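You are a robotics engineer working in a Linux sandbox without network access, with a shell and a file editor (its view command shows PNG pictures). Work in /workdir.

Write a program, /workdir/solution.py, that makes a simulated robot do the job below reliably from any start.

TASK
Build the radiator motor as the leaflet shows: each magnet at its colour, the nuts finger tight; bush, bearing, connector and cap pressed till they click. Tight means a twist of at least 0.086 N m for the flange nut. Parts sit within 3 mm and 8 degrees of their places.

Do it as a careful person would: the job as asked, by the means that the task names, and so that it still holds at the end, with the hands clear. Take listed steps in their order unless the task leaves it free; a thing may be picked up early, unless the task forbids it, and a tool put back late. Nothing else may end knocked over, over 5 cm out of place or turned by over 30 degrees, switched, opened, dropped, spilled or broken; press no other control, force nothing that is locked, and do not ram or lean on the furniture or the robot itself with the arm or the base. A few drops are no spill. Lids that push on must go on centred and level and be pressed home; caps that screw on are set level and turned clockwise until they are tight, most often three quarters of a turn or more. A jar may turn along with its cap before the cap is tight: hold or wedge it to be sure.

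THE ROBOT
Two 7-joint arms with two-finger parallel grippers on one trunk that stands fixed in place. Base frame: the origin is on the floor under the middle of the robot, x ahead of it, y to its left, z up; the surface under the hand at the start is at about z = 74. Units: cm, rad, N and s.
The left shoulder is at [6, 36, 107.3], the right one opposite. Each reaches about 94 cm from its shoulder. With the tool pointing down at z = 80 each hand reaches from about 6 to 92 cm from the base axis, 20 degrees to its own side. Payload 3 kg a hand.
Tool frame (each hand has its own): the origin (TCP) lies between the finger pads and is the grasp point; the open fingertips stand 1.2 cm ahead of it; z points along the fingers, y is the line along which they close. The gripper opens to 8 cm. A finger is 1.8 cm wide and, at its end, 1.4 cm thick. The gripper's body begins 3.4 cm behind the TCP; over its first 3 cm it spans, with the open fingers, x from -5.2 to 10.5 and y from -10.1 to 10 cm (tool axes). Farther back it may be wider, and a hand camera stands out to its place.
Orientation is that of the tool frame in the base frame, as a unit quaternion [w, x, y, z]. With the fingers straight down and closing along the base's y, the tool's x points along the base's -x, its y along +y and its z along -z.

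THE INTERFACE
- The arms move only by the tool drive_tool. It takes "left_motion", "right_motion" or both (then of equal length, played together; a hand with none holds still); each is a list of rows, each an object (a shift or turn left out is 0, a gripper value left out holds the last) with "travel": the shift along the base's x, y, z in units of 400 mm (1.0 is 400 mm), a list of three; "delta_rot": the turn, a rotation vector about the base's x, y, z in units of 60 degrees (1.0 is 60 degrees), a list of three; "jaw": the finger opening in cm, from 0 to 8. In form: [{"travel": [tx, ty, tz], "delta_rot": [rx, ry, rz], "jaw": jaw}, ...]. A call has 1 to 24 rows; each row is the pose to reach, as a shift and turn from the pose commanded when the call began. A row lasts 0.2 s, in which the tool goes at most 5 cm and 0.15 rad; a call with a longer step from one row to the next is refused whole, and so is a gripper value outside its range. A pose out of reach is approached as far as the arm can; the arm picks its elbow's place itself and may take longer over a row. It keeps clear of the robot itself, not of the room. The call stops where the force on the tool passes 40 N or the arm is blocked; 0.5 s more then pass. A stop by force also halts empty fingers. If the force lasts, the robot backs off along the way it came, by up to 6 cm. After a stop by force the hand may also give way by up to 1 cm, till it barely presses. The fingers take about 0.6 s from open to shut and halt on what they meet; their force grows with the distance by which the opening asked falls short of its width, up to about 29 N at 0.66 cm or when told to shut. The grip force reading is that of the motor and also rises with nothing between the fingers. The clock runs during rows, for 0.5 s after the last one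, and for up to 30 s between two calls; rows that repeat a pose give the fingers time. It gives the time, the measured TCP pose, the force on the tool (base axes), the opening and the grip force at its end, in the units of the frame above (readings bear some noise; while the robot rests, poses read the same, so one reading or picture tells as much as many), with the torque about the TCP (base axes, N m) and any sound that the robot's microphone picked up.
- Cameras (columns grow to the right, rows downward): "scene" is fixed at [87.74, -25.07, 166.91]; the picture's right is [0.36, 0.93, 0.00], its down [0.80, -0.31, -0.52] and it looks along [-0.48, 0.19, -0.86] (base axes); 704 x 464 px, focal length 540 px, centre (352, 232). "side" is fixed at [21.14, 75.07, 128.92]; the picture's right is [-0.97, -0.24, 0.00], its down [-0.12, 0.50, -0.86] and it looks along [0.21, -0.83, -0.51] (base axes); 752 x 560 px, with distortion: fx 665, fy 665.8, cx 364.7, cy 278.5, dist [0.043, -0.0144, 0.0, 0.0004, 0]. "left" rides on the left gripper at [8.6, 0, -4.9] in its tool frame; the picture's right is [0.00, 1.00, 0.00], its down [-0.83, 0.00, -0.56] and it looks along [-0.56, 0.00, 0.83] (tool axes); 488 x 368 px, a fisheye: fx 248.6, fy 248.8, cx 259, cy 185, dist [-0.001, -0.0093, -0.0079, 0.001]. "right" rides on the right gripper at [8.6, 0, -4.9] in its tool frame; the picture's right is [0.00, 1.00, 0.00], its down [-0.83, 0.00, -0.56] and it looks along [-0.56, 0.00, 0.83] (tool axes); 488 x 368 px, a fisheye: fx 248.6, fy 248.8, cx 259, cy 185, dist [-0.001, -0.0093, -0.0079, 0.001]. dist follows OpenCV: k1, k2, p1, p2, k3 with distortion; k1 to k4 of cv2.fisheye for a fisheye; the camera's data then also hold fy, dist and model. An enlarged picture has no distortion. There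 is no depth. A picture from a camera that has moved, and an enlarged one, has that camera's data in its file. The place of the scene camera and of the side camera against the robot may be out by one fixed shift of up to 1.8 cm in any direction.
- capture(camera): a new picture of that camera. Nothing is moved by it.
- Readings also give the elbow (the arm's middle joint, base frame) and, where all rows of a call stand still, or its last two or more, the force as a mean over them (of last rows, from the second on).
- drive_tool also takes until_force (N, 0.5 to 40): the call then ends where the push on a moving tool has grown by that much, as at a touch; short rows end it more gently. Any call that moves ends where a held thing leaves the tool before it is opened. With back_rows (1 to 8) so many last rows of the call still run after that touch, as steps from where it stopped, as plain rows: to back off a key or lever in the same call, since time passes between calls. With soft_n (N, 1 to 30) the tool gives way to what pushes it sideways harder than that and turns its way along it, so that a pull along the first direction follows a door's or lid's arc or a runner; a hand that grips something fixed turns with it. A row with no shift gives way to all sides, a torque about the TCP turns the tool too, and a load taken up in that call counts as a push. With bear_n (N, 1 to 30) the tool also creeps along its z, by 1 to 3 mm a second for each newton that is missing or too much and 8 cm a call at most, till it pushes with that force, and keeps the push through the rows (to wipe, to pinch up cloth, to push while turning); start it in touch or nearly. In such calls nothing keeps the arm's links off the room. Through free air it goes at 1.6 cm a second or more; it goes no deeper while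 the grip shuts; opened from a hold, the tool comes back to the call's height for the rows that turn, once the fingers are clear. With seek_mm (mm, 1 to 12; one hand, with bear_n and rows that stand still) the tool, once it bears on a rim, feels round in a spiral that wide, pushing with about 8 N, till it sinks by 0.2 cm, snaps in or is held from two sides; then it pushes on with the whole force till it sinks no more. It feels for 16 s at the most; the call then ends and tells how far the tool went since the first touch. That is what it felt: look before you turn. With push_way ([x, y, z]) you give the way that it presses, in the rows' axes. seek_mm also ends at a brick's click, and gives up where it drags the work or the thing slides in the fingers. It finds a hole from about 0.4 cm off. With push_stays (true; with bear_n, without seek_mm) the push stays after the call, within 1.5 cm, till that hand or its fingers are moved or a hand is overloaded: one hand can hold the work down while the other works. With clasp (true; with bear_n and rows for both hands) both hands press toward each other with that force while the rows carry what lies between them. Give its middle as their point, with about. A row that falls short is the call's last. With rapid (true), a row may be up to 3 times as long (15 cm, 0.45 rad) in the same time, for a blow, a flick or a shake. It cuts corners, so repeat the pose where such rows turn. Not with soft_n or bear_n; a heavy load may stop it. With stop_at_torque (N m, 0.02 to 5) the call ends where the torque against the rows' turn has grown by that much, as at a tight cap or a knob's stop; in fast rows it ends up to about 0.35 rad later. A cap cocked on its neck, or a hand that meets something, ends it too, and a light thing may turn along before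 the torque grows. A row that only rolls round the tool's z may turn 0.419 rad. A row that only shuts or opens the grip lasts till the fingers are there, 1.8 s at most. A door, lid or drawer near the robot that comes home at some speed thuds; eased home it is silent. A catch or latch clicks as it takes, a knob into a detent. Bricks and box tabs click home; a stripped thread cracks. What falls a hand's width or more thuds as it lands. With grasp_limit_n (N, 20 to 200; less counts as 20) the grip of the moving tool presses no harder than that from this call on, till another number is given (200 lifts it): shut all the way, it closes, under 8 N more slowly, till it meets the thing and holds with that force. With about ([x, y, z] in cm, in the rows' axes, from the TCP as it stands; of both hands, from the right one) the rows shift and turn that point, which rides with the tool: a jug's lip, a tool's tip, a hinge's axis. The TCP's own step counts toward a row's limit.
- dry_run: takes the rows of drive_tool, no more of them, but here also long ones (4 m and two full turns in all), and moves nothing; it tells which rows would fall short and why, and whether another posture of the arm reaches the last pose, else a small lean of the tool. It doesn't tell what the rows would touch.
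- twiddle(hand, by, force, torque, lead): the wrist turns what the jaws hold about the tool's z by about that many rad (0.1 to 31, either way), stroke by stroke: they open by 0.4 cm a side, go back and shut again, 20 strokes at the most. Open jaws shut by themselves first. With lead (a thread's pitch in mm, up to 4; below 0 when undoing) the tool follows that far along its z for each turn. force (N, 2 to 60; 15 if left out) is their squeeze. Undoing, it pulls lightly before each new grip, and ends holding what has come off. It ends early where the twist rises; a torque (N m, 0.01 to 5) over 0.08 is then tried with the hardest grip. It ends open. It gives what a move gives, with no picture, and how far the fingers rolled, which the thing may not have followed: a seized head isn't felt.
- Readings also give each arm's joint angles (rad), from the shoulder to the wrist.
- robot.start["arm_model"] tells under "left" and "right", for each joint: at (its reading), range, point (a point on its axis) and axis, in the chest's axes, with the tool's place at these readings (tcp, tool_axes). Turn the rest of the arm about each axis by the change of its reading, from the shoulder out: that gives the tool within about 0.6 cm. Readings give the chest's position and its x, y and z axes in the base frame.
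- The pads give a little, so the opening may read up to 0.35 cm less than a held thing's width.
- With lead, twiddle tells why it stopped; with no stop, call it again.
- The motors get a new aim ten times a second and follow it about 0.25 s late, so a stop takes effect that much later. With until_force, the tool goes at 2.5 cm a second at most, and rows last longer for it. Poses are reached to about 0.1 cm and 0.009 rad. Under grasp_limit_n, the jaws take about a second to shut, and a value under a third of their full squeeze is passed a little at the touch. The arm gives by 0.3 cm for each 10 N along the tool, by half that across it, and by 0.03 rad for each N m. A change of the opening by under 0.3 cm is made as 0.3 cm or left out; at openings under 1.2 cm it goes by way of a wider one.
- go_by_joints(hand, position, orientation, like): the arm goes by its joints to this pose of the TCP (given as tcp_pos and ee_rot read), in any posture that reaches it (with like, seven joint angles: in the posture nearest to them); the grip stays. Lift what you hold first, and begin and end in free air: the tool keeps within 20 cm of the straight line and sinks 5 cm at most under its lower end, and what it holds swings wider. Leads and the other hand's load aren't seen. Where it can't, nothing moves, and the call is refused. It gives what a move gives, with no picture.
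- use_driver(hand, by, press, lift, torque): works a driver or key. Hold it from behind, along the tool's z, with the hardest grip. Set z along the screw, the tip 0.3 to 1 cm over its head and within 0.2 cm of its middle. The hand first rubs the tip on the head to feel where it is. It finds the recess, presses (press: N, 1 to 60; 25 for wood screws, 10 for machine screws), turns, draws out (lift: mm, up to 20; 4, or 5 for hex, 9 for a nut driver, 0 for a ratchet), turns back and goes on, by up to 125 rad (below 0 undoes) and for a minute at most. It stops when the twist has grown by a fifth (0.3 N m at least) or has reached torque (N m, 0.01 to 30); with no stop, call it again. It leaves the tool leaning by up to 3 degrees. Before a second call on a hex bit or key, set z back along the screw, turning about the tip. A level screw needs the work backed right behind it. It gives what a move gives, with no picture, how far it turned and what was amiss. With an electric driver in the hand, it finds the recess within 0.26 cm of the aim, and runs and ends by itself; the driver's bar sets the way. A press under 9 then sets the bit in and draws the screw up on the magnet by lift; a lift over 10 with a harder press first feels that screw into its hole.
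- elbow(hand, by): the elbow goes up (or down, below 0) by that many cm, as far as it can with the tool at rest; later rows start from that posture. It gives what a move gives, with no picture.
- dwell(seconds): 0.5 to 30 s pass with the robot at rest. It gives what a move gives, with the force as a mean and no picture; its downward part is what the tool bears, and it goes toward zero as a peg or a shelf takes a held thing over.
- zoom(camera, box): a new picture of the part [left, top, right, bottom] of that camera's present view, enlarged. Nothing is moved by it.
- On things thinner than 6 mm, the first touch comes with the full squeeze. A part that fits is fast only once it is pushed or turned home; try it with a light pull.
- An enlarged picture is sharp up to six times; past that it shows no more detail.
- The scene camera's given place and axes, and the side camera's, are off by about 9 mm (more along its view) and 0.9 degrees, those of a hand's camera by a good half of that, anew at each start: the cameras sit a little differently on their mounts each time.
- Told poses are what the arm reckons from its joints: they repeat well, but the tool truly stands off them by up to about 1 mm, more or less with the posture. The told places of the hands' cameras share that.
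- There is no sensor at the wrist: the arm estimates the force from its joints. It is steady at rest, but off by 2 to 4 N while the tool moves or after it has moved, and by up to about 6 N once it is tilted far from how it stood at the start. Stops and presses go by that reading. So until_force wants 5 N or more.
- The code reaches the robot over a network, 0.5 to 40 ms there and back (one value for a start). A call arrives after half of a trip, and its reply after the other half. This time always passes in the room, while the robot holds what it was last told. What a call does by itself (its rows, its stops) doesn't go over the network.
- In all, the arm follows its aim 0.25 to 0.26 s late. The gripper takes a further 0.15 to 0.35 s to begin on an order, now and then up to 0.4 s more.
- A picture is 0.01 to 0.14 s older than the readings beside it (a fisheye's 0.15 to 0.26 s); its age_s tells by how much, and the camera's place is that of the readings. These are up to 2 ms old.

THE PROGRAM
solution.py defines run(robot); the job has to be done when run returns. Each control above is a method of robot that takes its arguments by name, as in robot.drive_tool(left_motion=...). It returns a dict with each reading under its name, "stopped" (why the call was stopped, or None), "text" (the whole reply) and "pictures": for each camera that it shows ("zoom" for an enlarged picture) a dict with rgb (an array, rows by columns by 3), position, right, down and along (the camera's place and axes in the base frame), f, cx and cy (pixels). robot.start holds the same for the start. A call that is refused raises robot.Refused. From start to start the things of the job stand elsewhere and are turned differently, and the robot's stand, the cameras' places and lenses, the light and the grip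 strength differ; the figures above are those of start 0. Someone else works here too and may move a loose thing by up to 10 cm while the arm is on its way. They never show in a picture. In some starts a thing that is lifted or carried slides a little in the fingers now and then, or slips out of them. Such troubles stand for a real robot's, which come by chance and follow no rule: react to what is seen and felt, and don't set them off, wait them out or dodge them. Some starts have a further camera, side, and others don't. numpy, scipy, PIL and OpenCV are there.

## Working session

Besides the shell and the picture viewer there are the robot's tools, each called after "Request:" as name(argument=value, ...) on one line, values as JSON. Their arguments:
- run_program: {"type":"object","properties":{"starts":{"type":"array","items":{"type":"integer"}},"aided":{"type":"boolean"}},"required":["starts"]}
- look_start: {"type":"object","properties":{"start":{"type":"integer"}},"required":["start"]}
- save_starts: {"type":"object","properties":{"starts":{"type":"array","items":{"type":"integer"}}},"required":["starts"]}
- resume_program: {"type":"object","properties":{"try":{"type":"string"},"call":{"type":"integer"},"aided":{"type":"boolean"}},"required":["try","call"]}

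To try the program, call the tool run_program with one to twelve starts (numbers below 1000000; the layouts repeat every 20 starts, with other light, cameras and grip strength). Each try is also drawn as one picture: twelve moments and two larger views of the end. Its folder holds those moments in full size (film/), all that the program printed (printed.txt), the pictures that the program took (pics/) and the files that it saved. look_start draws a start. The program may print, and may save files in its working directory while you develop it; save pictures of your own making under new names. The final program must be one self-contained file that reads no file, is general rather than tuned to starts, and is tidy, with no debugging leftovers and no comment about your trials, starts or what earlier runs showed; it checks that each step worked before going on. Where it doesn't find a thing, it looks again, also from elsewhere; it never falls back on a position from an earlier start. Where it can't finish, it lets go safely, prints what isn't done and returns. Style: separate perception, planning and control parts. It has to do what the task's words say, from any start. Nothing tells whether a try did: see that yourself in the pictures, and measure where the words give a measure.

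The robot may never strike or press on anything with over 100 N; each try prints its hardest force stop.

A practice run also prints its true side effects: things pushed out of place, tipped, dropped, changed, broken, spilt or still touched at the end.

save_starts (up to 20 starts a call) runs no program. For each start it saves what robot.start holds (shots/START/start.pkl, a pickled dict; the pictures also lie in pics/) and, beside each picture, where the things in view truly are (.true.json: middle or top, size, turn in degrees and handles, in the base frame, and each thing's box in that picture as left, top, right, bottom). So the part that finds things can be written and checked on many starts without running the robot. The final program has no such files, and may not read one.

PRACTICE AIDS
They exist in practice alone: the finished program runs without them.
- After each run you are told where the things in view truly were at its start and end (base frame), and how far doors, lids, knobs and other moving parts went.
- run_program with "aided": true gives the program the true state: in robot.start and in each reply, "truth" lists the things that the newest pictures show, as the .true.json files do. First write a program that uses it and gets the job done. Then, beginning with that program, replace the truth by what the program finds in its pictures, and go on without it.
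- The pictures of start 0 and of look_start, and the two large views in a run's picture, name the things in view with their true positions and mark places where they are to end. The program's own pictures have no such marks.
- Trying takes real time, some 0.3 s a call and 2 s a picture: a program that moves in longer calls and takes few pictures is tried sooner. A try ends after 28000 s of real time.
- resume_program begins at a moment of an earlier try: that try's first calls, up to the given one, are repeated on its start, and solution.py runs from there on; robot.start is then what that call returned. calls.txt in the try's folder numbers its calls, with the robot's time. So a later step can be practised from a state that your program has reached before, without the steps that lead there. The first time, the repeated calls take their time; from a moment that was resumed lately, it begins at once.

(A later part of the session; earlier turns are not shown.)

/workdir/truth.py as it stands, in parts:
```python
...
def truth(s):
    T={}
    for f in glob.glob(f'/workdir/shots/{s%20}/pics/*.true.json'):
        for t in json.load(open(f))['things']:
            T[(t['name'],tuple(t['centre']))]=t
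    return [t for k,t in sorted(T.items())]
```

```bash
cd /workdir && cat src/g_arm.py dbg.py e2.py dev.py mont.py truth.py
```

```text
# =============================================================================
# Control: one arm
# =============================================================================

class Trouble(Exception):
    """A step did not work out."""


class Link:
    """The robot's controls, keeping the newest readings."""

    def __init__(self, robot):
        self.robot, self.readings = robot, robot.start
        self.clicks = 0

    def call(self, control, **arguments):
        try:
            reply = getattr(self.robot, control)(**arguments)
        except self.robot.Refused as refusal:
            raise Trouble(f"{control} was refused: {refusal}") from refusal
        if "left_tcp_pos" in reply:
            self.readings = reply
            self.clicks += "click" in reply["text"]
        return reply


class Arm:
    """Moves one hand and takes pictures with its camera."""

    def __init__(self, link, side):
        self.link, self.side = link, side
        self.sign = 1 if side == "left" else -1
        self.lens = link.readings["pictures"].get(side) or link.call("capture", camera=side)["pictures"][side]
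        self.mount = MOUNT
        self.offset = np.zeros(3)  # from the told TCP to the one that the camera's told place implies
        self.bias = np.zeros(3)  # from this arm's reckoning to the frame shared by both arms

    def read(self, name):
        return self.link.readings[f"{self.side}_{name}"]

    @property
    def tool(self):
        w, x, y, z = self.read("ee_rot")
        return pose(self.read("tcp_pos") + self.offset + self.bias, Rotation.from_quat([x, y, z, w]).as_matrix())

    @property
    def opening(self):
        return self.read("opening")

    @property
    def force(self):
        return np.array(self.read("force"))

    def rows(self, poses, start, jaw=None):
        rows = [{"travel": ((T - start)[:3, 3] / 40).tolist(),
                 "delta_rot": (turn_of(T[:3, :3] @ start[:3, :3].T) / (60 * DEG)).tolist()} for T in poses]
        return {f"{self.side}_motion": rows if jaw is None else [dict(row, jaw=float(jaw)) for row in rows]}

    def follow(self, poses, jaw=None, **options):
        """Drives through the poses, one to a row; returns why it was stopped, if it was."""
        start = self.tool
        for first in range(0, len(poses), 24):
            chunk = poses[first:first + 24]
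            stopped = self.link.call("drive_tool", **self.rows(chunk, start, jaw), **options)["stopped"]
            if stopped:
                return stopped
            start = chunk[-1]
        return None

    def move(self, *targets, jaw=None, step=4.5):
        """Goes through free air along straight legs and comes to rest at the last target."""
        poses = []
        for start, target in zip((self.tool,) + targets, targets):
            poses += straight_line(start, target, self.sign, step)
        stopped = self.follow(poses + [targets[-1]], jaw)
        if stopped:
            raise Trouble(f"the {self.side} arm was stopped: {stopped}")
        if self.error(targets[-1])[0] > 0.25:
            self.follow(straight_line(self.tool, targets[-1], self.sign, 1.0), until_force=10)
        distance, angle = self.error(targets[-1])
        if distance > 1.0 or angle > 0.1:
            raise Trouble(f"the {self.side} arm fell short by {distance:.1f} cm and {angle:.2f} rad")

    def error(self, target):
        return (np.linalg.norm((target - self.tool)[:3, 3]),
                np.linalg.norm(turn_of(target[:3, :3] @ self.tool[:3, :3].T)))

    def settle(self, target, tolerance=0.035, tries=4):
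        """Works off what is left between the tool and a target close by."""
        for k in range(tries):
            shift = (target - self.tool)[:3, 3]
            twist = turn_of(target[:3, :3] @ self.tool[:3, :3].T)
            if np.hypot(*shift[:2]) < tolerance and abs(shift[2]) < 2 * tolerance and np.linalg.norm(twist) < 0.007:
                break
            self.follow([nudged(self.tool, np.r_[shift, twist] * (0.8 if k else 1.0))])

    def creep(self, shift, speed=1.5, force=8):
        """Moves slowly by shift until something resists; returns whether the whole way was made."""
        start, length = self.tool, np.linalg.norm(shift)
        count = int(np.ceil(length / (0.2 * speed))) or 1
        stopped = self.follow([shifted(start, shift * (k + 1) / count) for k in range(count)], until_force=force)
        return not stopped and (self.tool - start)[:3, 3] @ unit(shift) > length - 0.2

    def grip(self, opening):
        self.follow([self.tool] * 2, jaw=opening)
        return self.opening

    def reaches(self, *targets):
        """Whether the arm could go through these poses from where it stands."""
        poses = []
        for start, target in zip((self.tool,) + targets, targets):
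            poses += straight_line(start, target, self.sign, 60, 1.5, ease=False)
        return self.link.call("dry_run", **self.rows(poses[:24], self.tool))

    def look(self, point, half):
        """An enlarged picture that reaches half (cm) to all sides of a point."""
        local = apply(inverse(self.tool @ self.mount), point)
        angle = angle_between(local, Z)
        middle = vec(self.lens["cx"], self.lens["cy"]) + self.lens["f"] * angle * unit(local[:2])
        height, width = self.lens["rgb"].shape[:2]
        reach = np.clip(self.lens["f"] * np.arctan(half / np.linalg.norm(local)), 30, height / 2)
        middle = np.clip(middle, 12, (width - 12, height - 12))
        box = np.clip(np.r_[middle - reach, middle + reach], 0, (width, height, width, height))
        picture = self.link.call("zoom", camera=self.side, box=box.tolist())["pictures"]["zoom"]
        view = View(picture, self.mount, self.opening, self.bias)
        self.offset += 0.6 * (view.tool - self.tool)[:3, 3]
        return view


# ---- development hooks ----
import pickle as _pk, time as _tm
np.set_printoptions(suppress=True, linewidth=220, precision=2)
_VIEWS = []
_look, _call = Arm.look, Link.call
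def _look2(self, point, half):
    v = _look(self, point, half)
    import sys
    v.number = len(_VIEWS)
    _VIEWS.append(dict(v._picture, hand=self.side, tag=sys._getframe(1).f_code.co_name, opening=self.opening, mount=self.mount, bias=self.bias.copy(), point=np.array(point), call=Link.count))
    with open('views.pks', 'ab') as f: _pk.dump(_VIEWS[-1], f)
    return v
Link.count = 0
def _call2(self, control, **a):
    r = _call(self, control, **a); Link.count += 1
    with open('replies.txt', 'a') as f:
        f.write(f"#{Link.count} {control} { {k: (v if 'motion' not in k else (len(v), np.round(np.array(v[-1]['travel'])*40,2).tolist(), v[-1].get('jaw'))) for k, v in a.items()} }\n{r['text']}\n")
    return r
_vinit = View.__init__
def _vinit2(self, picture, *a, **k): _vinit(self, picture, *a, **k); self._picture = picture
View.__init__ = _vinit2
Arm.look, Link.call = _look2, _call2
def show(T): return np.r_[T[:3,3],turn_of(T[:3,:3])/DEG].round(2)
def note(*a): print(f'[{Link.count} v{len(_VIEWS)-1}]', *a)
def extra(r): return [l for l in r['text'].split('\n') if not l.startswith(('left_','right_','chest','t:')) and 'joints allow' not in l]
def park(arm): return pose((42,arm.sign*40,102),attitude(0))
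def calib(arm,rough):
    H=rough[:3,3]+3*Z; views=[]
    for yaw,lean,d in ((0,34,24),(-45,5,22),(45,-5,22),(135,5,22)):
        arm.move(viewpoint(H,d,-arm.sign*yaw*DEG,lean*DEG)); views.append(arm.look(H,8.5))
    t=_tm.time(); arm.mount,T,m=calibrate(views,rough); note(arm.side,show(T),show(arm.mount@inverse(MOUNT))[3:],arm.mount[:3,3],np.round(m,2),_tm.time()-t)
    return T
def run(robot):
    link=Link(robot); L,R=Arm(link,'left'),Arm(link,'right')
    L.move(park(L)); R.move(park(R))
    rough=pose((52,-2,74.9))
    print(R.reaches(pose((50,-20,80),attitude(0)))); print(R.reaches(pose((50,-20,90),attitude(0)),pose((99,-20,80),attitude(0)),pose((50,-20,90),attitude(-2.2)))['text'])
    TL=calib(L,rough); L.move(shifted(L.tool,8*Z),park(L)); TR=calib(R,rough); R.move(shifted(R.tool,8*Z),park(R))
    print(repr(L.mount.round(5).tolist()),repr(R.mount.round(5).tolist()),TL.round(5).tolist(),TR.round(5).tolist())
import glob,pickle,time,sys,os
_src=''.join(open(f).read() for f in sorted(glob.glob('/workdir/src/*.py')))
exec(compile(_src,'ALL','exec'))
from mont import mont
np.set_printoptions(suppress=True,linewidth=200,precision=3)
def load(run,tag=None,hand=None,mount=None):
    out=[]
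    for p in pickle.load(open(glob.glob(f'/workdir/runs/{run}*/views.pkl')[0],'rb')):
        if (tag is None or p['tag']==tag) and (hand is None or p['hand']==hand):
            m=MOUNT if mount is None else mount[p['hand']]
            v=View(p,m,p['opening']); v.hand=p['hand']; v.tag=p['tag']; out.append(v)
    return out
def draw(view,items,others=(),k=1,gain=None,flip=True):
    g=gain or min(2.5,230/np.percentile(view.rgb,97))
    im=np.clip(view.rgb[...,::-1]*g,0,255).astype(np.uint8)
    im=cv2.resize(im,None,fx=k,fy=k,interpolation=cv2.INTER_CUBIC)
    for (shape,T),c in zip(items,[(0,255,0),(255,0,255),(255,255,0),(0,0,255)]*9):
        _,px,_=visible_edges(shape,T,view,others)
        for p in px: cv2.circle(im,tuple(np.round(((p+.5)*k-.5)*16).astype(int)),14,c,-1,cv2.LINE_AA,4)
    return np.ascontiguousarray(im[::-1,::-1]) if flip else im
def profile_map(views,T,rs,zs,angles=None):
    a=np.arange(90)*4*DEG if angles is None else angles
    M=np.zeros((len(zs),len(rs)))
    for v in views:
        for i,z in enumerate(zs):
            P=np.stack([rs[:,None]*np.cos(a),rs[:,None]*np.sin(a),z+0*rs[:,None]*a],-1)
            Q=P+0.01*np.stack([-np.sin(a),np.cos(a),0*a],-1)
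            p=v.project(apply(T,P)); n=unit((v.project(apply(T,Q))-p)[...,::-1]*(1,-1))
            gx,gy=(sample(g,p) for g in v.slopes)
            e=edge_strength(gx,gy,n[...,:1],n[...,1:])[1]
            M[i]+=(e/(e+.06)).mean(1)
    return M/len(views)
def peaks(M,rs,zs,n=12):
    pk=np.argwhere((M==ndimage.maximum_filter(M,(9,3))))
    pk=sorted(pk,key=lambda p:-M[p[0],p[1]])[:n]
    return [(round(float(rs[j]),2),round(float(zs[i]),2),round(float(M[i,j]),2)) for i,j in pk]
def topview(v,T,z,half,res):
    g=np.arange(half,-half,-res)-res/2
    Xg,Yg=np.meshgrid(g,g,indexing='ij')
    im=sample(v.rgb,v.project(apply(T,np.stack([Xg,Yg,0*Xg+z],-1))))
    return np.clip(im[...,::-1]*min(2.5,230/np.percentile(v.rgb,97)),0,255).astype(np.uint8)
def tune(views,build,params,Ts,free=None,mounts=None,slack=0.1,iters=4,pose_spread=(1,1,1,.02,.02,.3),others=()):
    """Fit shape params (dict), poses Ts (dict keyed by view.key) and optionally mounts (dict by hand)."""
    names=list(free if free is not None else params); params=dict(params); keys=list(Ts); hs=list(mounts or [])
    n=len(names)+6*len(keys)+6*len(hs)
    for it in range(iters):
        stage=max(0.02,slack/2**it)
        S=build(**params); D=[build(**{**params,k:params[k]+1e-4}) for k in names]
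        R,O,W,SC=[],[],[],[]
        for v in views:
            if mounts: v.set_mount(mounts[v.hand])
            T=Ts[v.key]; eye=apply(inverse(T),v.eye)
            pts,px,nr=visible_edges(S,T,v,others)
            allp,_=S.edges(eye); idx=[int(np.argmin(((allp-p)**2).sum(1))) for p in pts]
            J=np.zeros((len(pts),n))
            for j,d in enumerate(D):
                q=d.edges(eye)[0]
                if len(q)!=len(allp):
                    from scipy.spatial import cKDTree
                    dd,ii=cKDTree(q).query(pts); q=np.where(dd[:,None]<1e-3,q[ii],pts)
                else: q=q[idx]
                J[:,j]=((v.project(apply(T,q))-px)*nr).sum(1)/1e-4
            for j in range(6):
                e=np.eye(6)[j]*1e-4
                J[:,len(names)+6*keys.index(v.key)+j]=((v.project(apply(nudged(T,e),pts))-px)*nr).sum(1)/1e-4
                if mounts: J[:,len(names)+6*len(keys)+6*hs.index(v.hand)+j]=((v.pixels(apply(inverse(v.tool@nudged(mounts[v.hand],e))@T,pts))-px)*nr).sum(1)/1e-4
            sc=v.scale(T[:3,3]); o,s=edge_candidates(v,px,nr,int(max(4,2*stage*sc)))
            R.append(J);O.append(o);W.append(s);SC.append(np.full(len(pts),sc))
        R,O,W,SC=map(np.concatenate,(R,O,W,SC))
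        prior=np.diag(1/np.square(np.r_[[0.1]*len(names),list(pose_spread)*len(keys),[.5,.5,.5,.01,.01,.01]*len(hs)]))
        step=np.zeros(n)
        for width in np.geomspace(stage,stage/3,10):
            sg=np.maximum(width*SC,.9); gap=O-(R@step)[:,None]; w=W*np.exp(-.5*(gap/sg[:,None])**2); t=w.sum(1)
            aim=(w*O).sum(1)/(t+1e-9); A=R*(t/(t+.2)/(2*sg)**2)[:,None]
            step=np.linalg.solve(A.T@R+prior,A.T@aim)
        for j,k in enumerate(names): params[k]+=step[j]
        for j,k in enumerate(keys): Ts[k]=nudged(Ts[k],step[len(names)+6*j:][:6])
        for j,h in enumerate(hs): mounts[h]=nudged(mounts[h],step[len(names)+6*len(keys)+6*j:][:6])
    for v in views:
        if mounts: v.set_mount(mounts[v.hand])
    return {k:round(float(x),3) for k,x in params.items()}
def show(T): return np.r_[T[:3,3],turn_of(T[:3,:3])/DEG].round(2)
def loadv(run):
    out=[]
    with open(glob.glob(f'/workdir/runs/{run}*/views.pks')[0],'rb') as f:
        while True:
            try: p=pickle.load(f)
            except EOFError: break
            v=View(p,p['mount'],p['opening'],p['bias']); v.hand=p['hand']; v.tag=p['tag']; v.point=p['point']; v.call=p['call']; out.append(v)
    return out
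import sys,cv2,numpy as np
def mont(files,cols,out='pics/v.png',size=None,flip=False):
    ims=[cv2.imread(f) if isinstance(f,str) else f for f in files]
    if flip: ims=[i[::-1,::-1] for i in ims]
    if size: ims=[cv2.resize(i,(size,int(i.shape[0]*size/i.shape[1])),interpolation=cv2.INTER_AREA) for i in ims]
    h=max(i.shape[0] for i in ims);w=max(i.shape[1] for i in ims)
    rows=-(-len(ims)//cols);o=np.zeros((h*rows,w*cols,3),np.uint8)
    for k,i in enumerate(ims): o[k//cols*h:k//cols*h+i.shape[0],k%cols*w:k%cols*w+i.shape[1]]=i
    cv2.imwrite(out,o)
if __name__=='__main__':
    a=sys.argv[1:]; flip='-f' in a; a=[x for x in a if x!='-f']
    mont(a[3:],int(a[1]),a[0],int(a[2]) or None,flip)
import json,glob
def truth(s):
    T={}
    for f in glob.glob(f'/workdir/shots/{s%20}/pics/*.true.json'):
        for t in json.load(open(f))['things']:
            T[(t['name'],tuple(t['centre']))]=t
    return [t for k,t in sorted(T.items())]
```

View /workdir/start0/pics/000_scene.png

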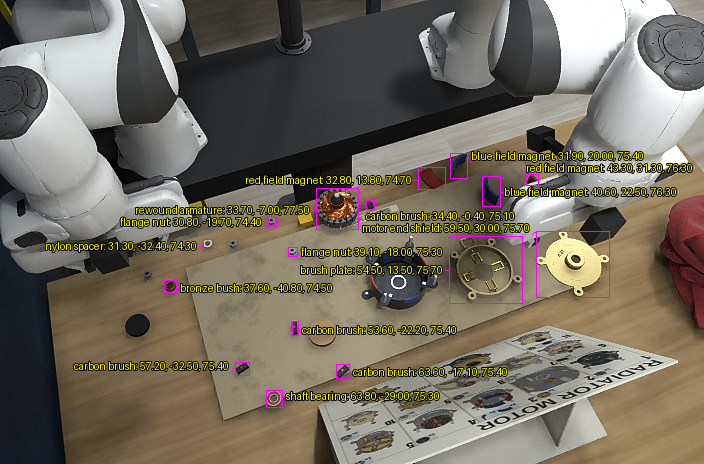

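```bash
cd /workdir && ls pics | head -80; ls runs; cat runs/009_start0/printed.txt; tail -30 runs/009_start0/replies.txt; python3 -c "
from truth import truth
for t in truth(0): print(t)
"
```

```text
m0.png
m1.png
v.png
v2.png
002_start0
003_start0
004_start0
005_start3
006_start0
006_start1
006_start2
006_start3
006_start4
006_start5
007_start0
008_start0
009_start0
{'stopped': None, 'text': 'every row is in reach', 'every row is in reach': '', 'pictures': {}}
right hand would fall short: row 2, 3 (row 2: the arm is stretched; short by 14.2 cm and 0.0 rad; another posture of the arm reaches the last pose)
[12 v3] left [52.13 -2.05 74.93 -0.09 -0.05 -0.27] [-0.69 -0.27  0.43] [ 8.32 -0.24 -4.17] [0.76 0.65 0.57 0.65] 0.9680819511413574
[22 v7] right [52.15 -1.85 75.    0.04  0.    0.36] [ 0.08  0.13 -0.02] [ 8.25 -0.03 -4.94] [0.75 0.71 0.68 0.66] 0.8972539901733398
[[-0.00746, -0.82405, -0.56646, 8.32116], [0.9999, -0.013, 0.00575, -0.23855], [-0.01211, -0.56636, 0.82407, -4.169], [0.0, 0.0, 0.0, 1.0]] [[0.00029, -0.82797, -0.56077, 8.25189], [1.0, 0.00104, -0.00102, -0.02653], [0.00142, -0.56077, 0.82797, -4.93646], [0.0, 0.0, 0.0, 1.0]] [[0.99999, 0.00466, -0.00079, 52.13143], [-0.00466, 0.99999, 0.00153, -2.05444], [0.00079, -0.00152, 1.0, 74.92599], [0.0, 0.0, 0.0, 1.0]] [[0.99998, -0.00629, 1e-05, 52.1465], [0.00629, 0.99998, -0.00073, -1.84582], [-0.0, 0.00073, 1.0, 75.00403], [0.0, 0.0, 0.0, 1.0]]
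right_force: [-0.8, -0.6, -0.3]
right_moment: [0.05, 0.04, -0.1]
right_opening: 8.0
right_grasp_force: 0.1
right_joint angles: [-0.394, -0.529, 0.302, 2.716, 0.19, 0.942, -0.29]
right_elbow: [-1.5, -30.21, 138.62]
right joints allow a turn about the tool's z of: [2.967, -4.363]
chest position: [0.01, -0.01, 107.3]
chest axes: [[1.0, -0.0001, -0.0001], [0.0001, 1.0, 0.0], [0.0001, 0.0, 1.0]]
#24 drive_tool {'right_motion': (2, [-0.22, -0.67, 0.05], None)}
t: 43.3
left_tcp_pos: [42.06, 40.03, 102.04]
left_ee_rot: [0.0, -0.001, 1.0, 0.002]
left_force: [-0.4, 2.1, 0.4]
left_moment: [-0.16, -0.07, -0.03]
left_opening: 8.0
left_grasp_force: 0.1
left_joint angles: [-0.183, -0.515, 0.075, 2.719, 0.042, 0.935, -0.143]
left_elbow: [-2.2, 33.9, 138.8]
right_tcp_pos: [42.0, -40.14, 101.91]
right_ee_rot: [0.001, 0.001, 1.0, 0.001]
right_force: [-0.2, 2.3, 1.1]
right_moment: [-0.2, 0.04, -0.01]
right_opening: 8.0
right_grasp_force: 0.0
right_joint angles: [-0.41, -0.534, 0.298, 2.719, 0.188, 0.944, -0.262]
right_elbow: [-1.58, -30.09, 138.49]
right joints allow a turn about the tool's z of: [2.967, -4.363]
chest position: [0.01, -0.01, 107.3]
chest axes: [[1.0, 0.0, -0.0001], [0.0, 1.0, 0.0], [0.0001, 0.0, 1.0]]
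{'name': 'blue field magnet', 'centre': [31.9, 20.0, 75.4], 'size': [1.3, 5.5, 2.9], 'yaw': -147.0, 'tilt': 0, 'foot_top_z': [74.0, 76.9]}
{'name': 'blue field magnet', 'centre': [40.6, 22.5, 76.3], 'size': [1.3, 5.5, 2.9], 'yaw': -90.0, 'tilt': 0, 'foot_top_z': [74.9, 77.8], 'box': [315, -81, 358, -37]}
{'name': 'bronze bush', 'centre': [37.6, -40.8, 74.5], 'size': [2.0, 2.0, 1.0], 'yaw': 112.0, 'tilt': 0, 'foot_top_z': [74.0, 75.0]}
{'name': 'brush plate', 'centre': [54.5, 13.5, 75.7], 'size': [10.7, 12.4, 1.6], 'yaw': -90.0, 'tilt': 0, 'foot_top_z': [74.9, 76.5], 'box': [223, -19, 308, 69]}
{'name': 'carbon brush', 'centre': [34.4, -0.4, 75.1], 'size': [2.1, 0.9, 1.1], 'yaw': 177.0, 'tilt': 38, 'foot_top_z': [74.0, 76.2]}
{'name': 'carbon brush', 'centre': [53.6, -22.2, 75.4], 'size': [2.1, 0.9, 1.1], 'yaw': 164.0, 'tilt': 0, 'foot_top_z': [74.9, 76.0], 'box': [45, 49, 60, 68]}
{'name': 'carbon brush', 'centre': [57.2, -32.5, 75.4], 'size': [2.1, 0.9, 1.1], 'yaw': -75.0, 'tilt': 0, 'foot_top_z': [74.9, 76.0], 'box': [19, 84, 31, 96]}
{'name': 'carbon brush', 'centre': [63.6, -17.1, 75.4], 'size': [2.1, 0.9, 1.1], 'yaw': -68.0, 'tilt': 0, 'foot_top_z': [74.9, 76.0], 'box': [75, 100, 88, 113]}
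{'name': 'flange nut', 'centre': [30.8, -19.7, 74.4], 'size': [1.6, 1.6, 0.9], 'yaw': 4.0, 'tilt': 0, 'foot_top_z': [74.0, 74.9]}
{'name': 'flange nut', 'centre': [39.1, -18.0, 75.3], 'size': [1.6, 1.6, 0.9], 'yaw': -90.0, 'tilt': 0, 'foot_top_z': [74.9, 75.8], 'box': [57, -33, 79, -12]}
{'name': 'motor end shield', 'centre': [59.5, 30.0, 75.7], 'size': [10.9, 10.5, 1.6], 'yaw': -64.0, 'tilt': 0, 'foot_top_z': [74.9, 76.5], 'box': [334, 18, 416, 114]}
{'name': 'nylon spacer', 'centre': [31.3, -32.4, 74.3], 'size': [1.7, 1.7, 0.6], 'yaw': -118.0, 'tilt': 0, 'foot_top_z': [74.0, 74.6]}
{'name': 'red field magnet', 'centre': [32.8, 13.8, 74.7], 'size': [1.3, 5.5, 2.9], 'yaw': 10.0, 'tilt': 90, 'foot_top_z': [73.6, 75.7]}
{'name': 'red field magnet', 'centre': [43.3, 31.3, 76.3], 'size': [1.3, 5.5, 2.9], 'yaw': 77.0, 'tilt': 0, 'foot_top_z': [74.9, 77.8], 'box': [363, -57, 420, -3]}
{'name': 'rewound armature', 'centre': [33.7, -7.0, 77.5], 'size': [8.0, 8.0, 7.0], 'yaw': -2.0, 'tilt': 0, 'foot_top_z': [74.0, 81.0], 'box': [95, -71, 143, -43]}
{'name': 'shaft bearing', 'centre': [63.8, -29.0, 75.3], 'size': [2.6, 2.6, 0.8], 'yaw': 56.0, 'tilt': 0, 'foot_top_z': [74.9, 75.7], 'box': [35, 108, 48, 125]}
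```

```bash
cd /workdir && cat mosaic.py; ls runs/007_start0 runs/007_start0/pics | head -60; ls runs/006_start1 runs/006_start1/pics
```

```text
import pickle,numpy as np,cv2,sys,glob
def top(v,x0,x1,y0,y1,res,z):
    X,Y=np.meshgrid(np.arange(x1,x0,-res),np.arange(y1,y0,-res),indexing='ij')
    P=np.stack([X,Y,np.full_like(X,z)],-1)-v['position']
    d=P@v['along']; u=P@v['right']/d*v['f']+v['cx']; w=P@v['down']/d*v['f']+v['cy']
    im=cv2.remap(np.ascontiguousarray(v['rgb']),u.astype('f4'),w.astype('f4'),cv2.INTER_LINEAR)
    h,wd=v['rgb'].shape[:2]
    ok=(u>1)&(u<wd-2)&(w>1)&(w<h-2)&(d>0)
    return im,np.where(ok,np.hypot(P[...,0],P[...,1]),1e9)
def mosaic(V,res=0.08):
    o=None
    for v in V:
        im,d=top(v,20,86,-62,54,res,74.8)
        if o is None: o,D=im,d
        else: m=d<D; o[m]=im[m]; D=np.minimum(d,D)
    return o[...,::-1]
if __name__=='__main__':
    cv2.imwrite('pics/v.png',np.vstack([mosaic([v for v in pickle.load(open(f+'/views.pkl','rb')) if v['tag']=='survey']) for f in sys.argv[1:]]))
runs/007_start0:
calls.txt
film
film.png
pics
printed.txt
solution.py
views.pkl

runs/007_start0/pics:
000_left.json
000_left.png
000_right.json
000_right.png
000_scene.json
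000_scene.png
000_side.json
000_side.png
003_zoom.json
003_zoom.png
006_zoom.json
006_zoom.png
008_zoom.json
008_zoom.png
011_zoom.json
011_zoom.png
014_zoom.json
014_zoom.png
017_zoom.json
017_zoom.png
019_zoom.json
019_zoom.png
022_zoom.json
022_zoom.png
025_zoom.json
025_zoom.png
028_zoom.json
028_zoom.png
030_zoom.json
030_zoom.png
033_zoom.json
033_zoom.png
036_zoom.json
036_zoom.png
039_zoom.json
039_zoom.png
041_zoom.json
041_zoom.png
044_zoom.json
044_zoom.png
047_zoom.json
047_zoom.png
050_zoom.json
050_zoom.png
052_zoom.json
052_zoom.png
054_zoom.json
054_zoom.png
058_zoom.json
058_zoom.png
runs/006_start1:
calls.txt
film
film.png
pics
printed.txt
solution.py
views.pkl

runs/006_start1/pics:
000_left.json
000_left.png
000_right.json
000_right.png
000_scene.json
000_scene.png
000_side.json
000_side.png
003_zoom.json
003_zoom.png
006_zoom.json
006_zoom.png
008_zoom.json
008_zoom.png
010_zoom.json
010_zoom.png
014_zoom.json
014_zoom.png
016_zoom.json
016_zoom.png
019_zoom.json
019_zoom.png
021_zoom.json
021_zoom.png
```

View /workdir/pics/m1.png

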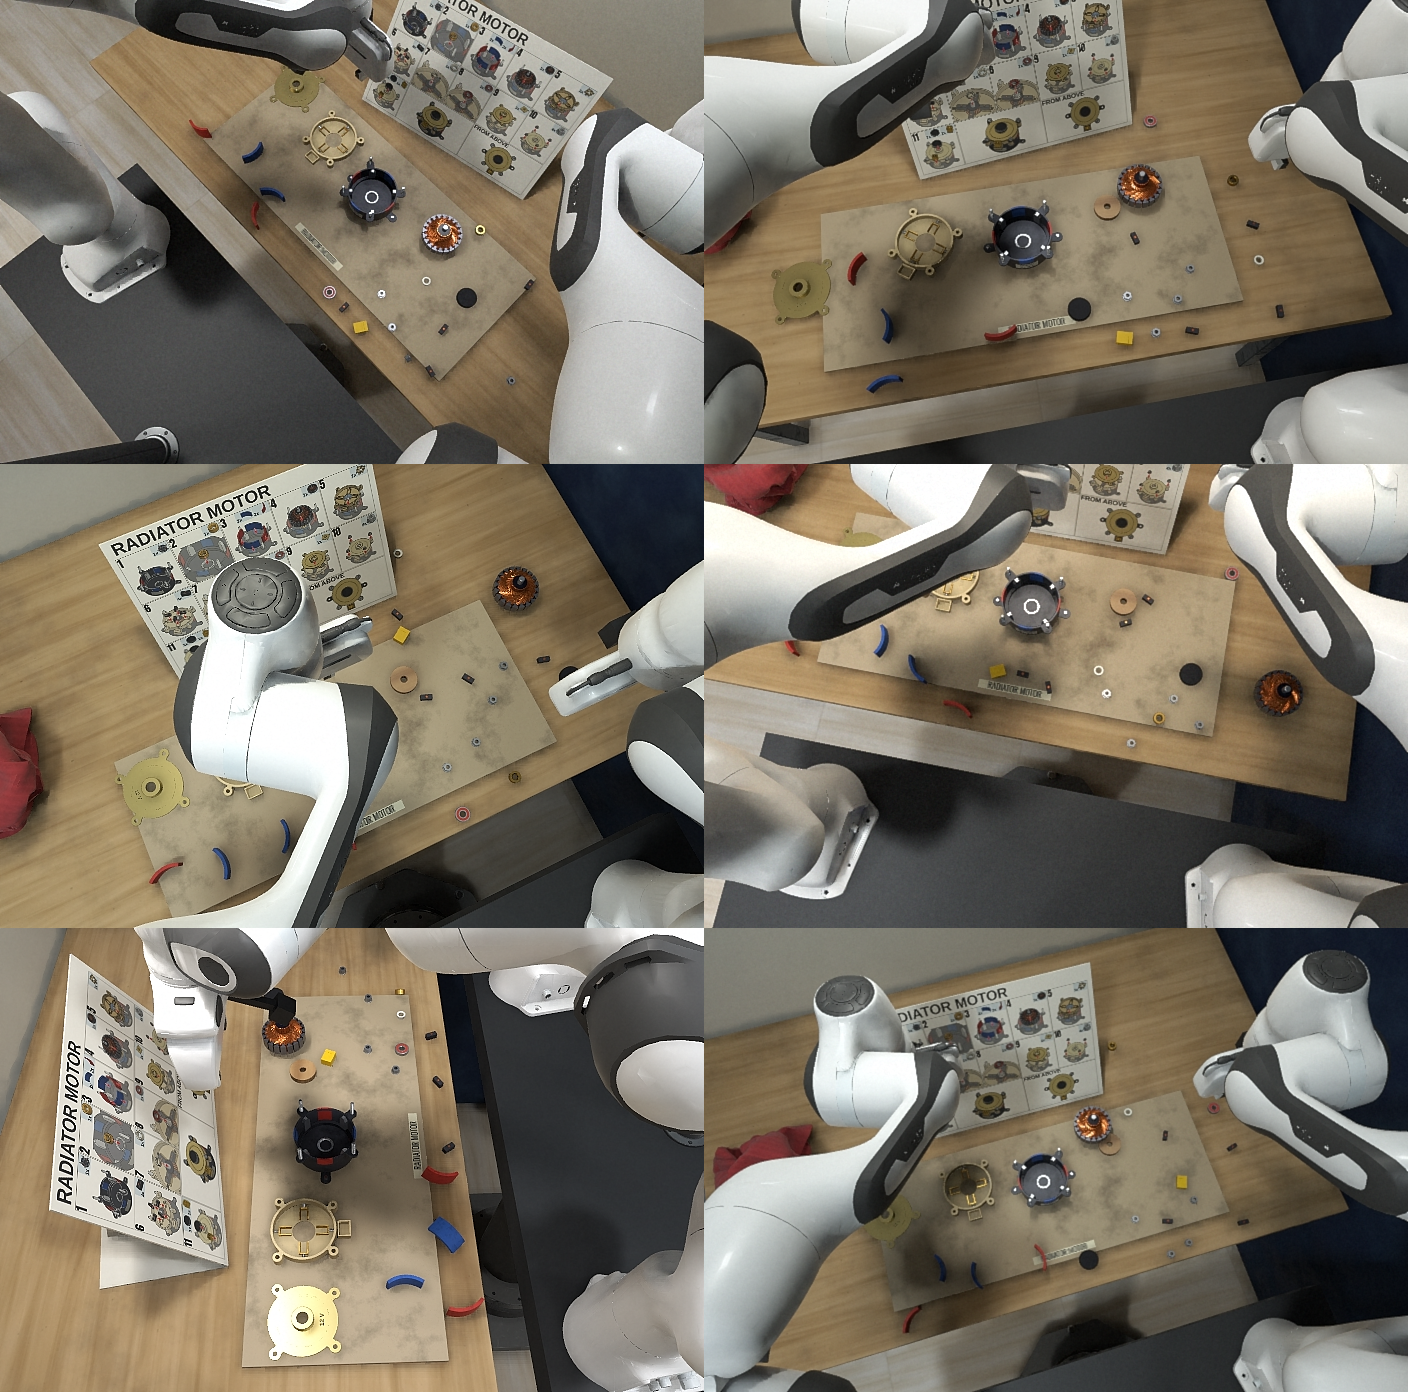

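```bash
cd /workdir && ls runs/007_start0/pics/*zoom.png | wc -l && python3 mont.py -f pics/v.png 6 260 $(ls runs/007_start0/pics/*zoom.png | head -36)
```

```text
56
```

View /workdir/pics/v.png

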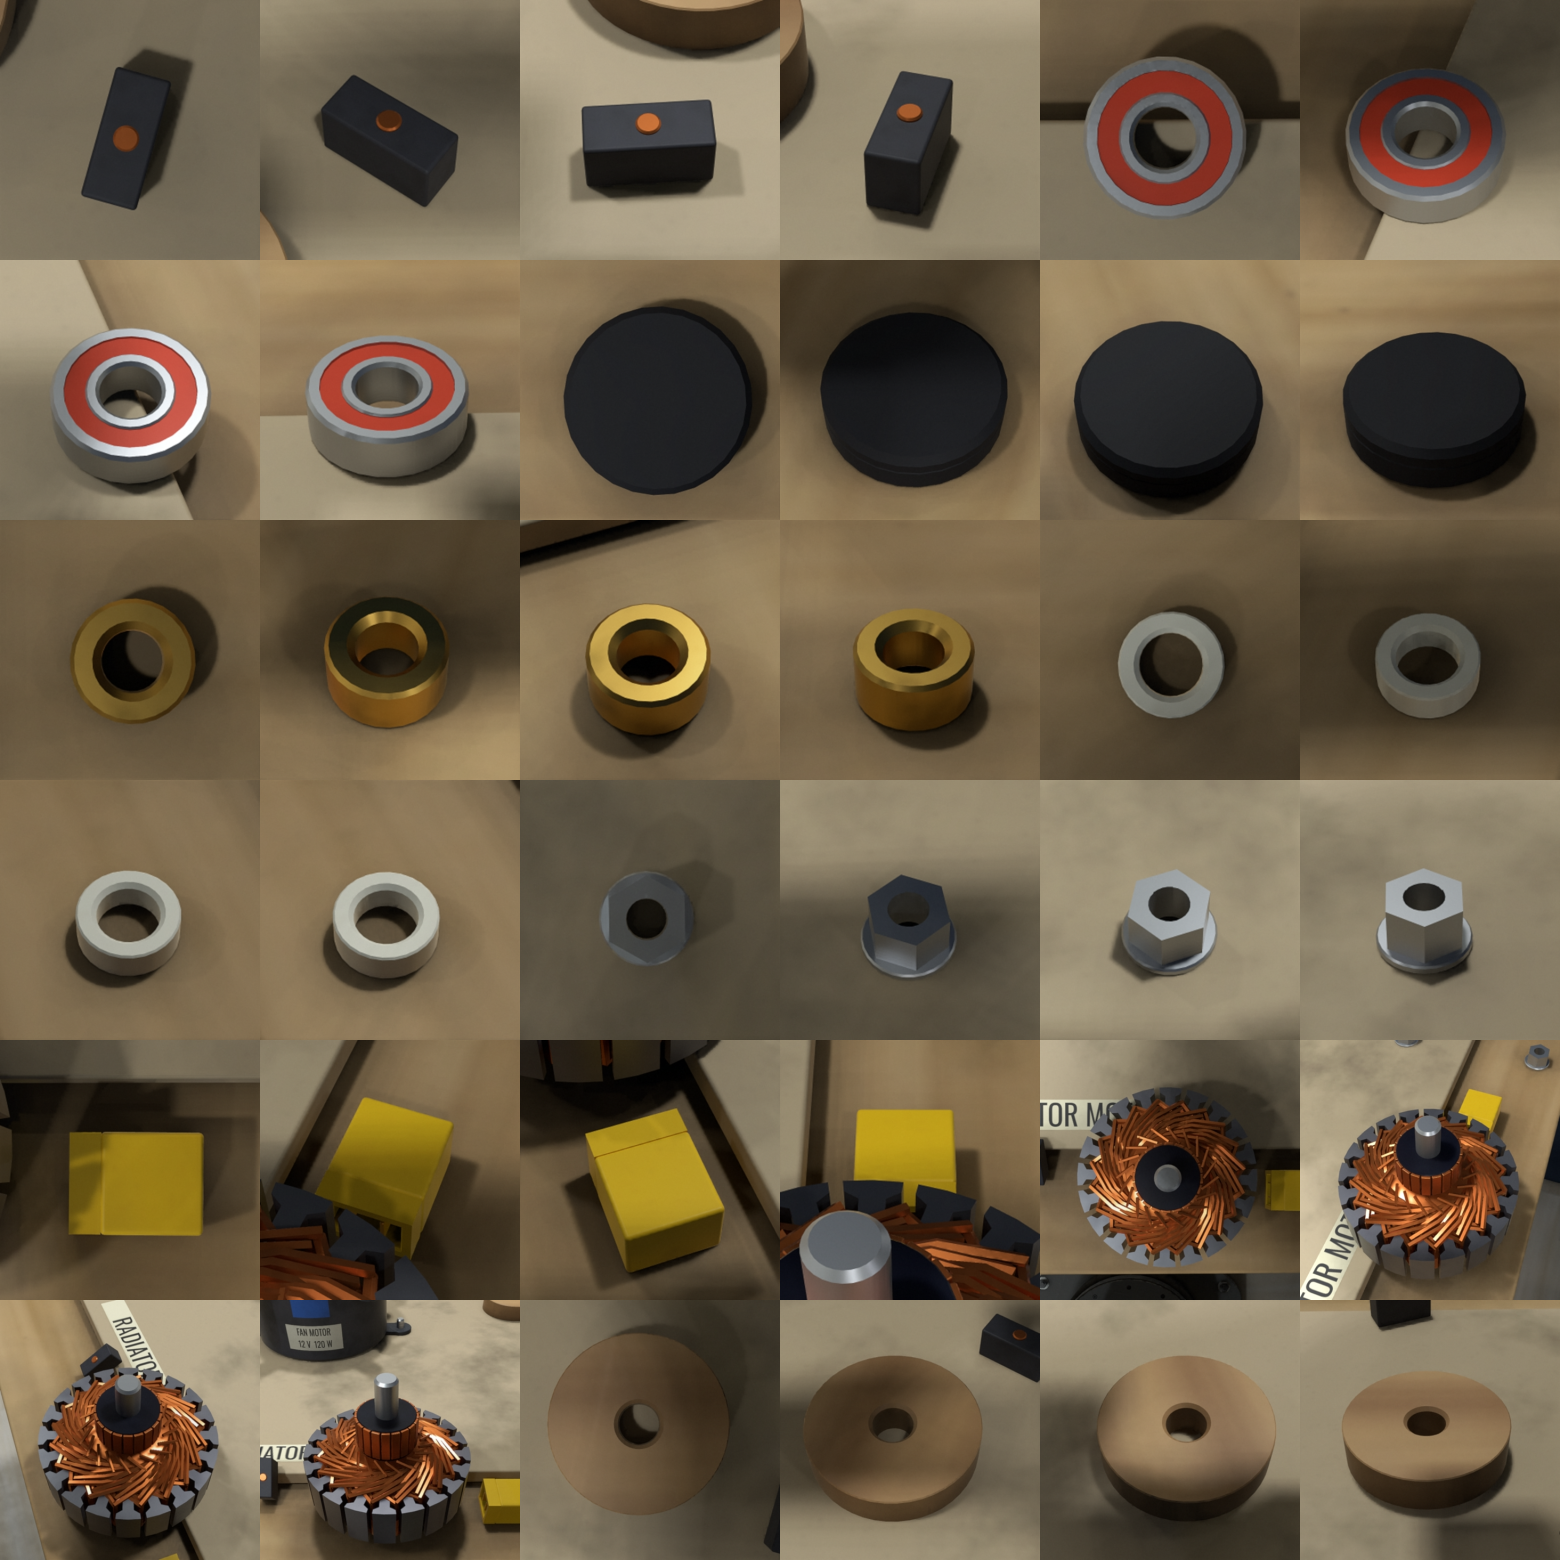

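```bash
cd /workdir && ls runs/003_start0/pics/*.png runs/002_start0/pics/*.png runs/005_start3/pics/*.png; python3 mont.py -f pics/v.png 5 300 $(ls runs/007_start0/pics/*zoom.png | tail -20)
```

```text
runs/002_start0/pics/000_left.png
runs/002_start0/pics/000_right.png
runs/002_start0/pics/000_scene.png
runs/002_start0/pics/000_side.png
runs/002_start0/pics/002_left.png
runs/002_start0/pics/003_zoom.png
runs/003_start0/pics/000_left.png
runs/003_start0/pics/000_right.png
runs/003_start0/pics/000_scene.png
runs/003_start0/pics/000_side.png
runs/003_start0/pics/002_zoom.png
runs/003_start0/pics/003_zoom.png
runs/003_start0/pics/004_zoom.png
runs/003_start0/pics/005_zoom.png
runs/003_start0/pics/006_zoom.png
runs/003_start0/pics/007_zoom.png
runs/003_start0/pics/008_zoom.png
runs/003_start0/pics/009_zoom.png
runs/003_start0/pics/011_left.png
runs/003_start0/pics/012_zoom.png
runs/003_start0/pics/013_zoom.png
runs/003_start0/pics/014_zoom.png
runs/003_start0/pics/015_zoom.png
runs/003_start0/pics/016_zoom.png
runs/005_start3/pics/000_left.png
runs/005_start3/pics/000_right.png
runs/005_start3/pics/000_scene.png
runs/005_start3/pics/000_side.png
runs/005_start3/pics/003_zoom.png
runs/005_start3/pics/008_zoom.png
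runs/005_start3/pics/009_zoom.png
runs/005_start3/pics/022_zoom.png
runs/005_start3/pics/034_zoom.png
runs/005_start3/pics/050_zoom.png
```

View /workdir/pics/v.png

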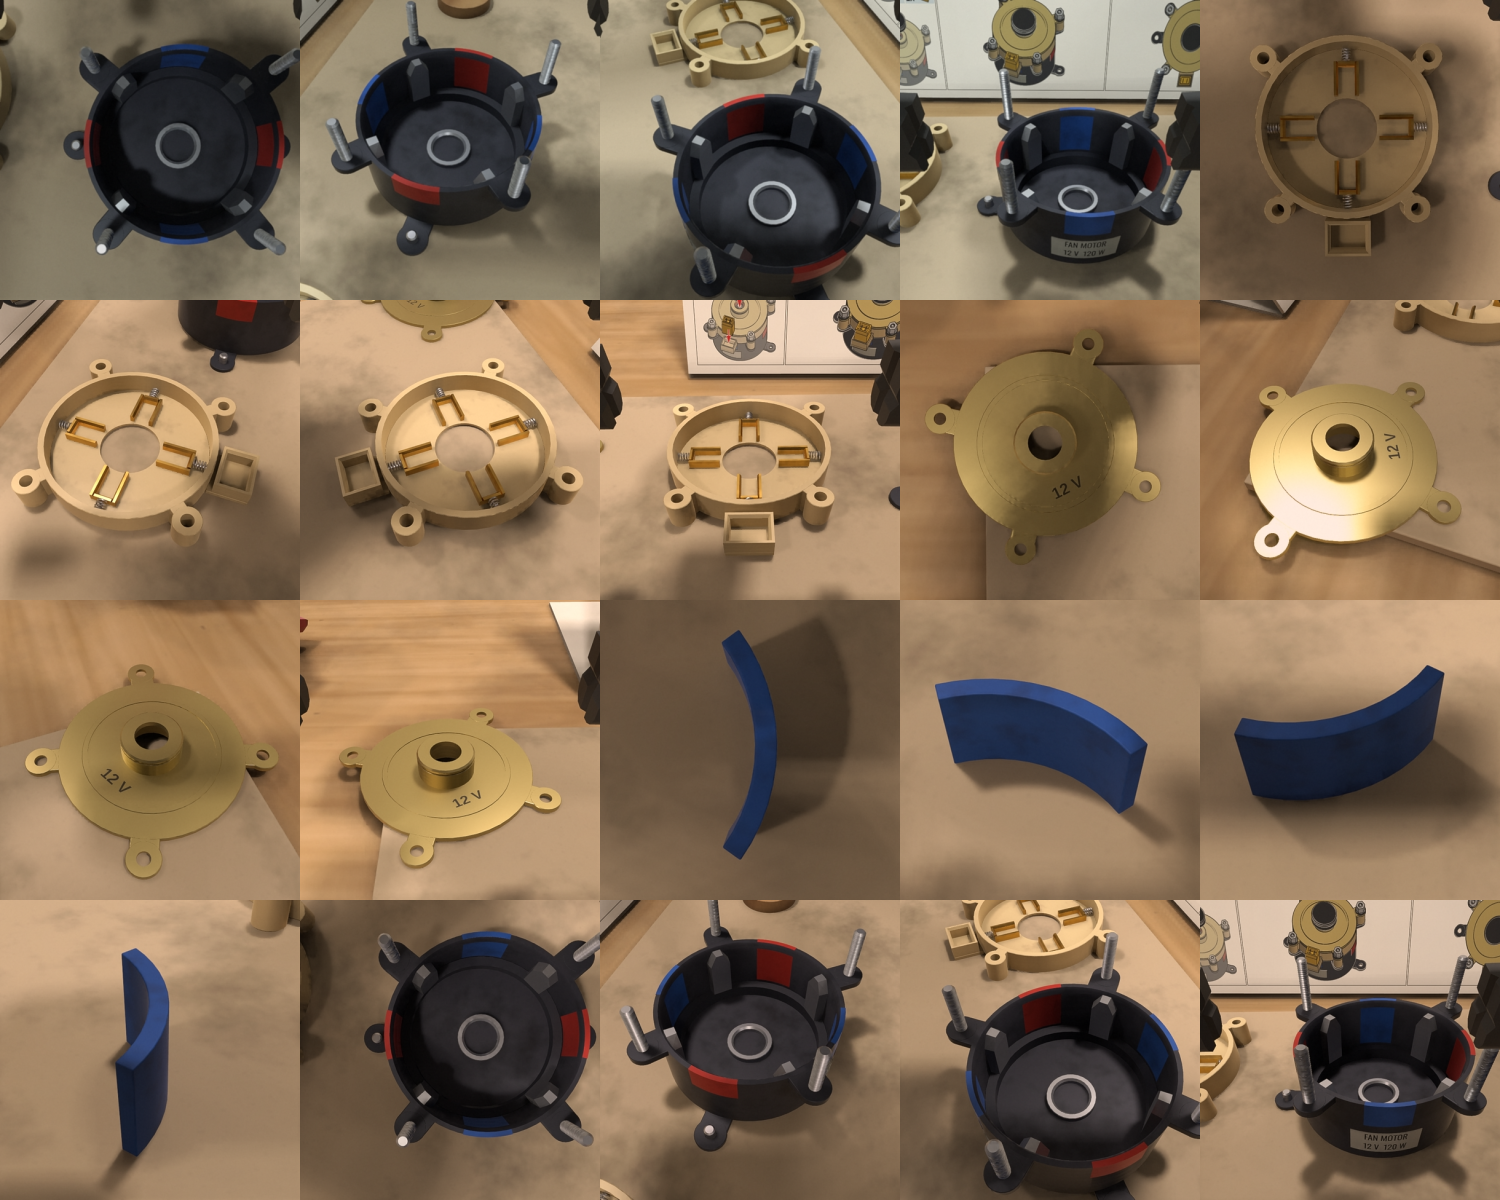

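```bash
cd /workdir && python3 mont.py -f pics/v.png 3 488 runs/003_start0/pics/00[2-9]_zoom.png runs/003_start0/pics/012_zoom.png
```

```text
(no output)
```

View /workdir/pics/v.png

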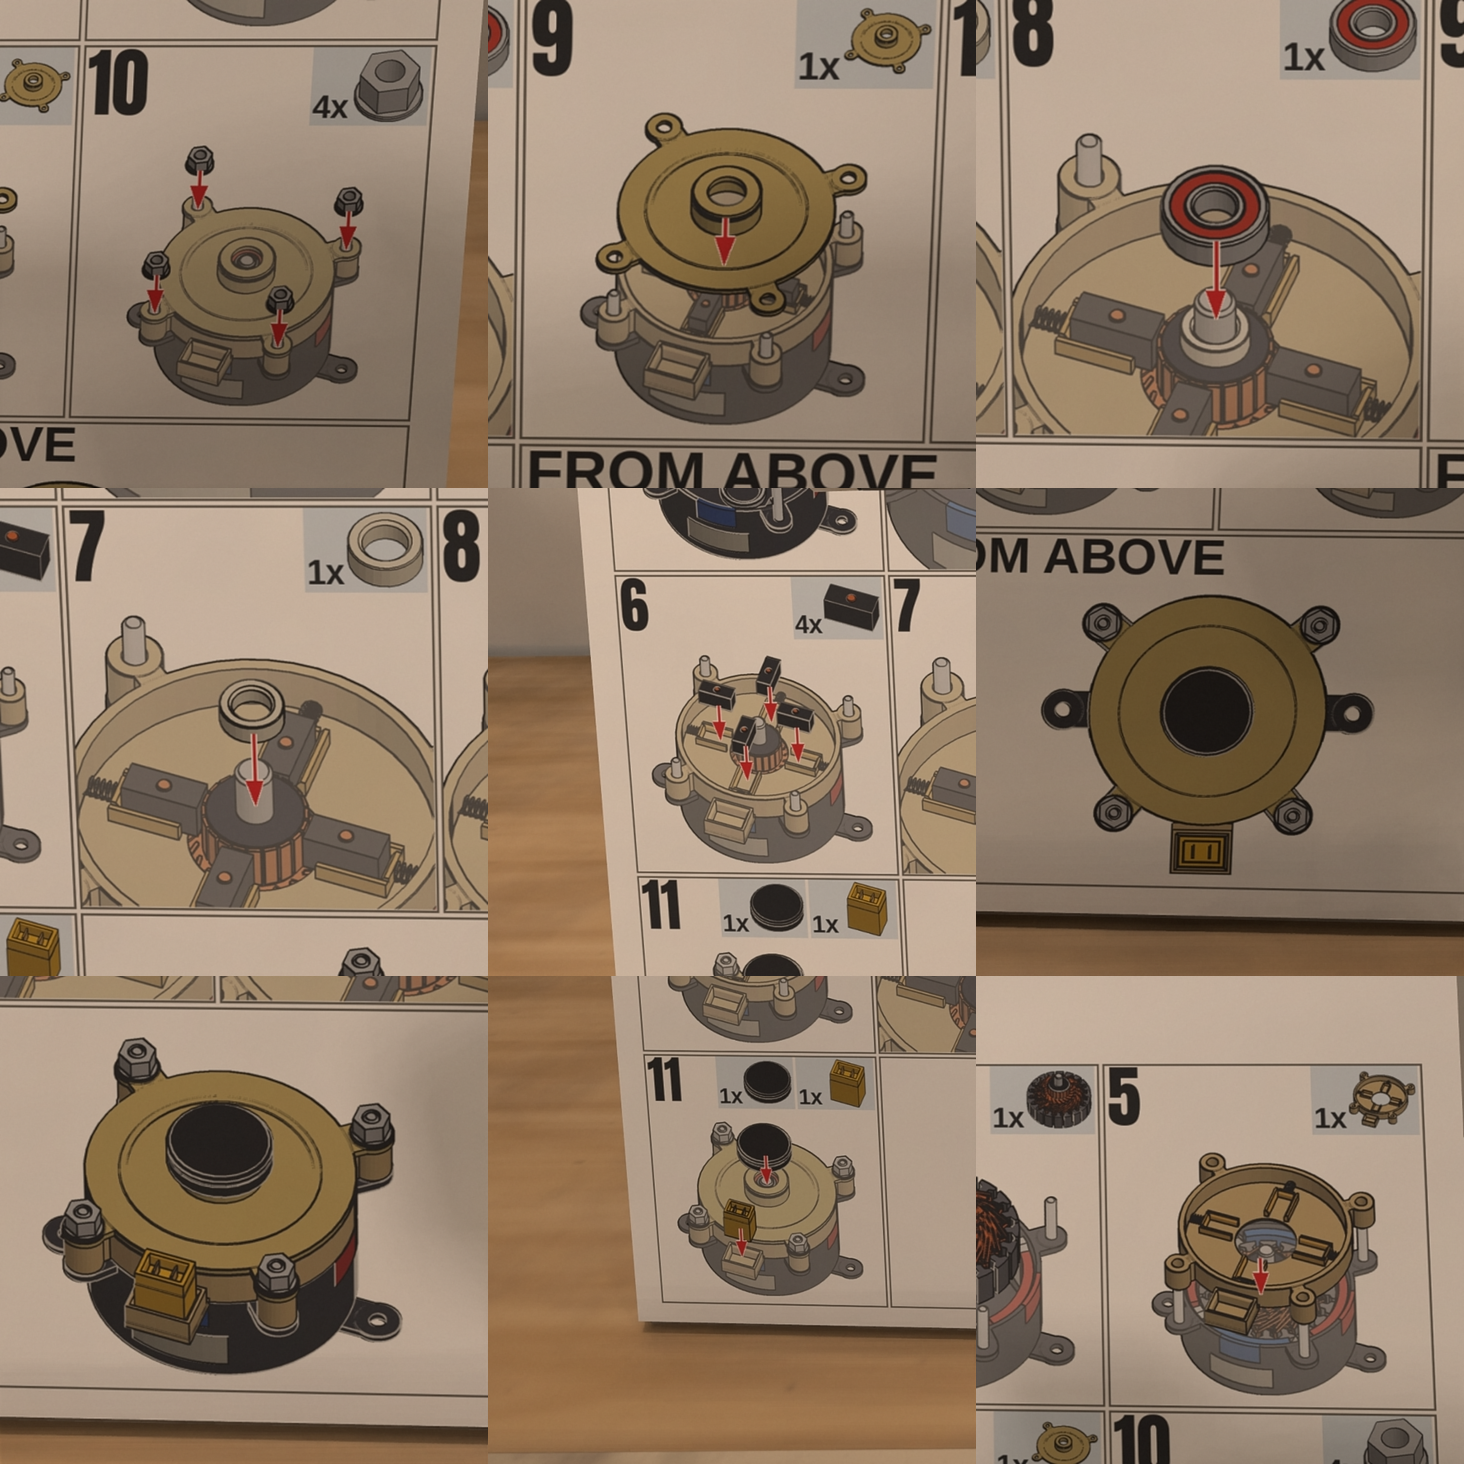

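```bash
cd /workdir && ls runs/008_start0/pics/*zoom.png; python3 mont.py -f pics/v.png 4 400 runs/008_start0/pics/*zoom.png
```

```text
runs/008_start0/pics/006_zoom.png
runs/008_start0/pics/010_zoom.png
runs/008_start0/pics/013_zoom.png
runs/008_start0/pics/017_zoom.png
runs/008_start0/pics/022_zoom.png
runs/008_start0/pics/038_zoom.png
```

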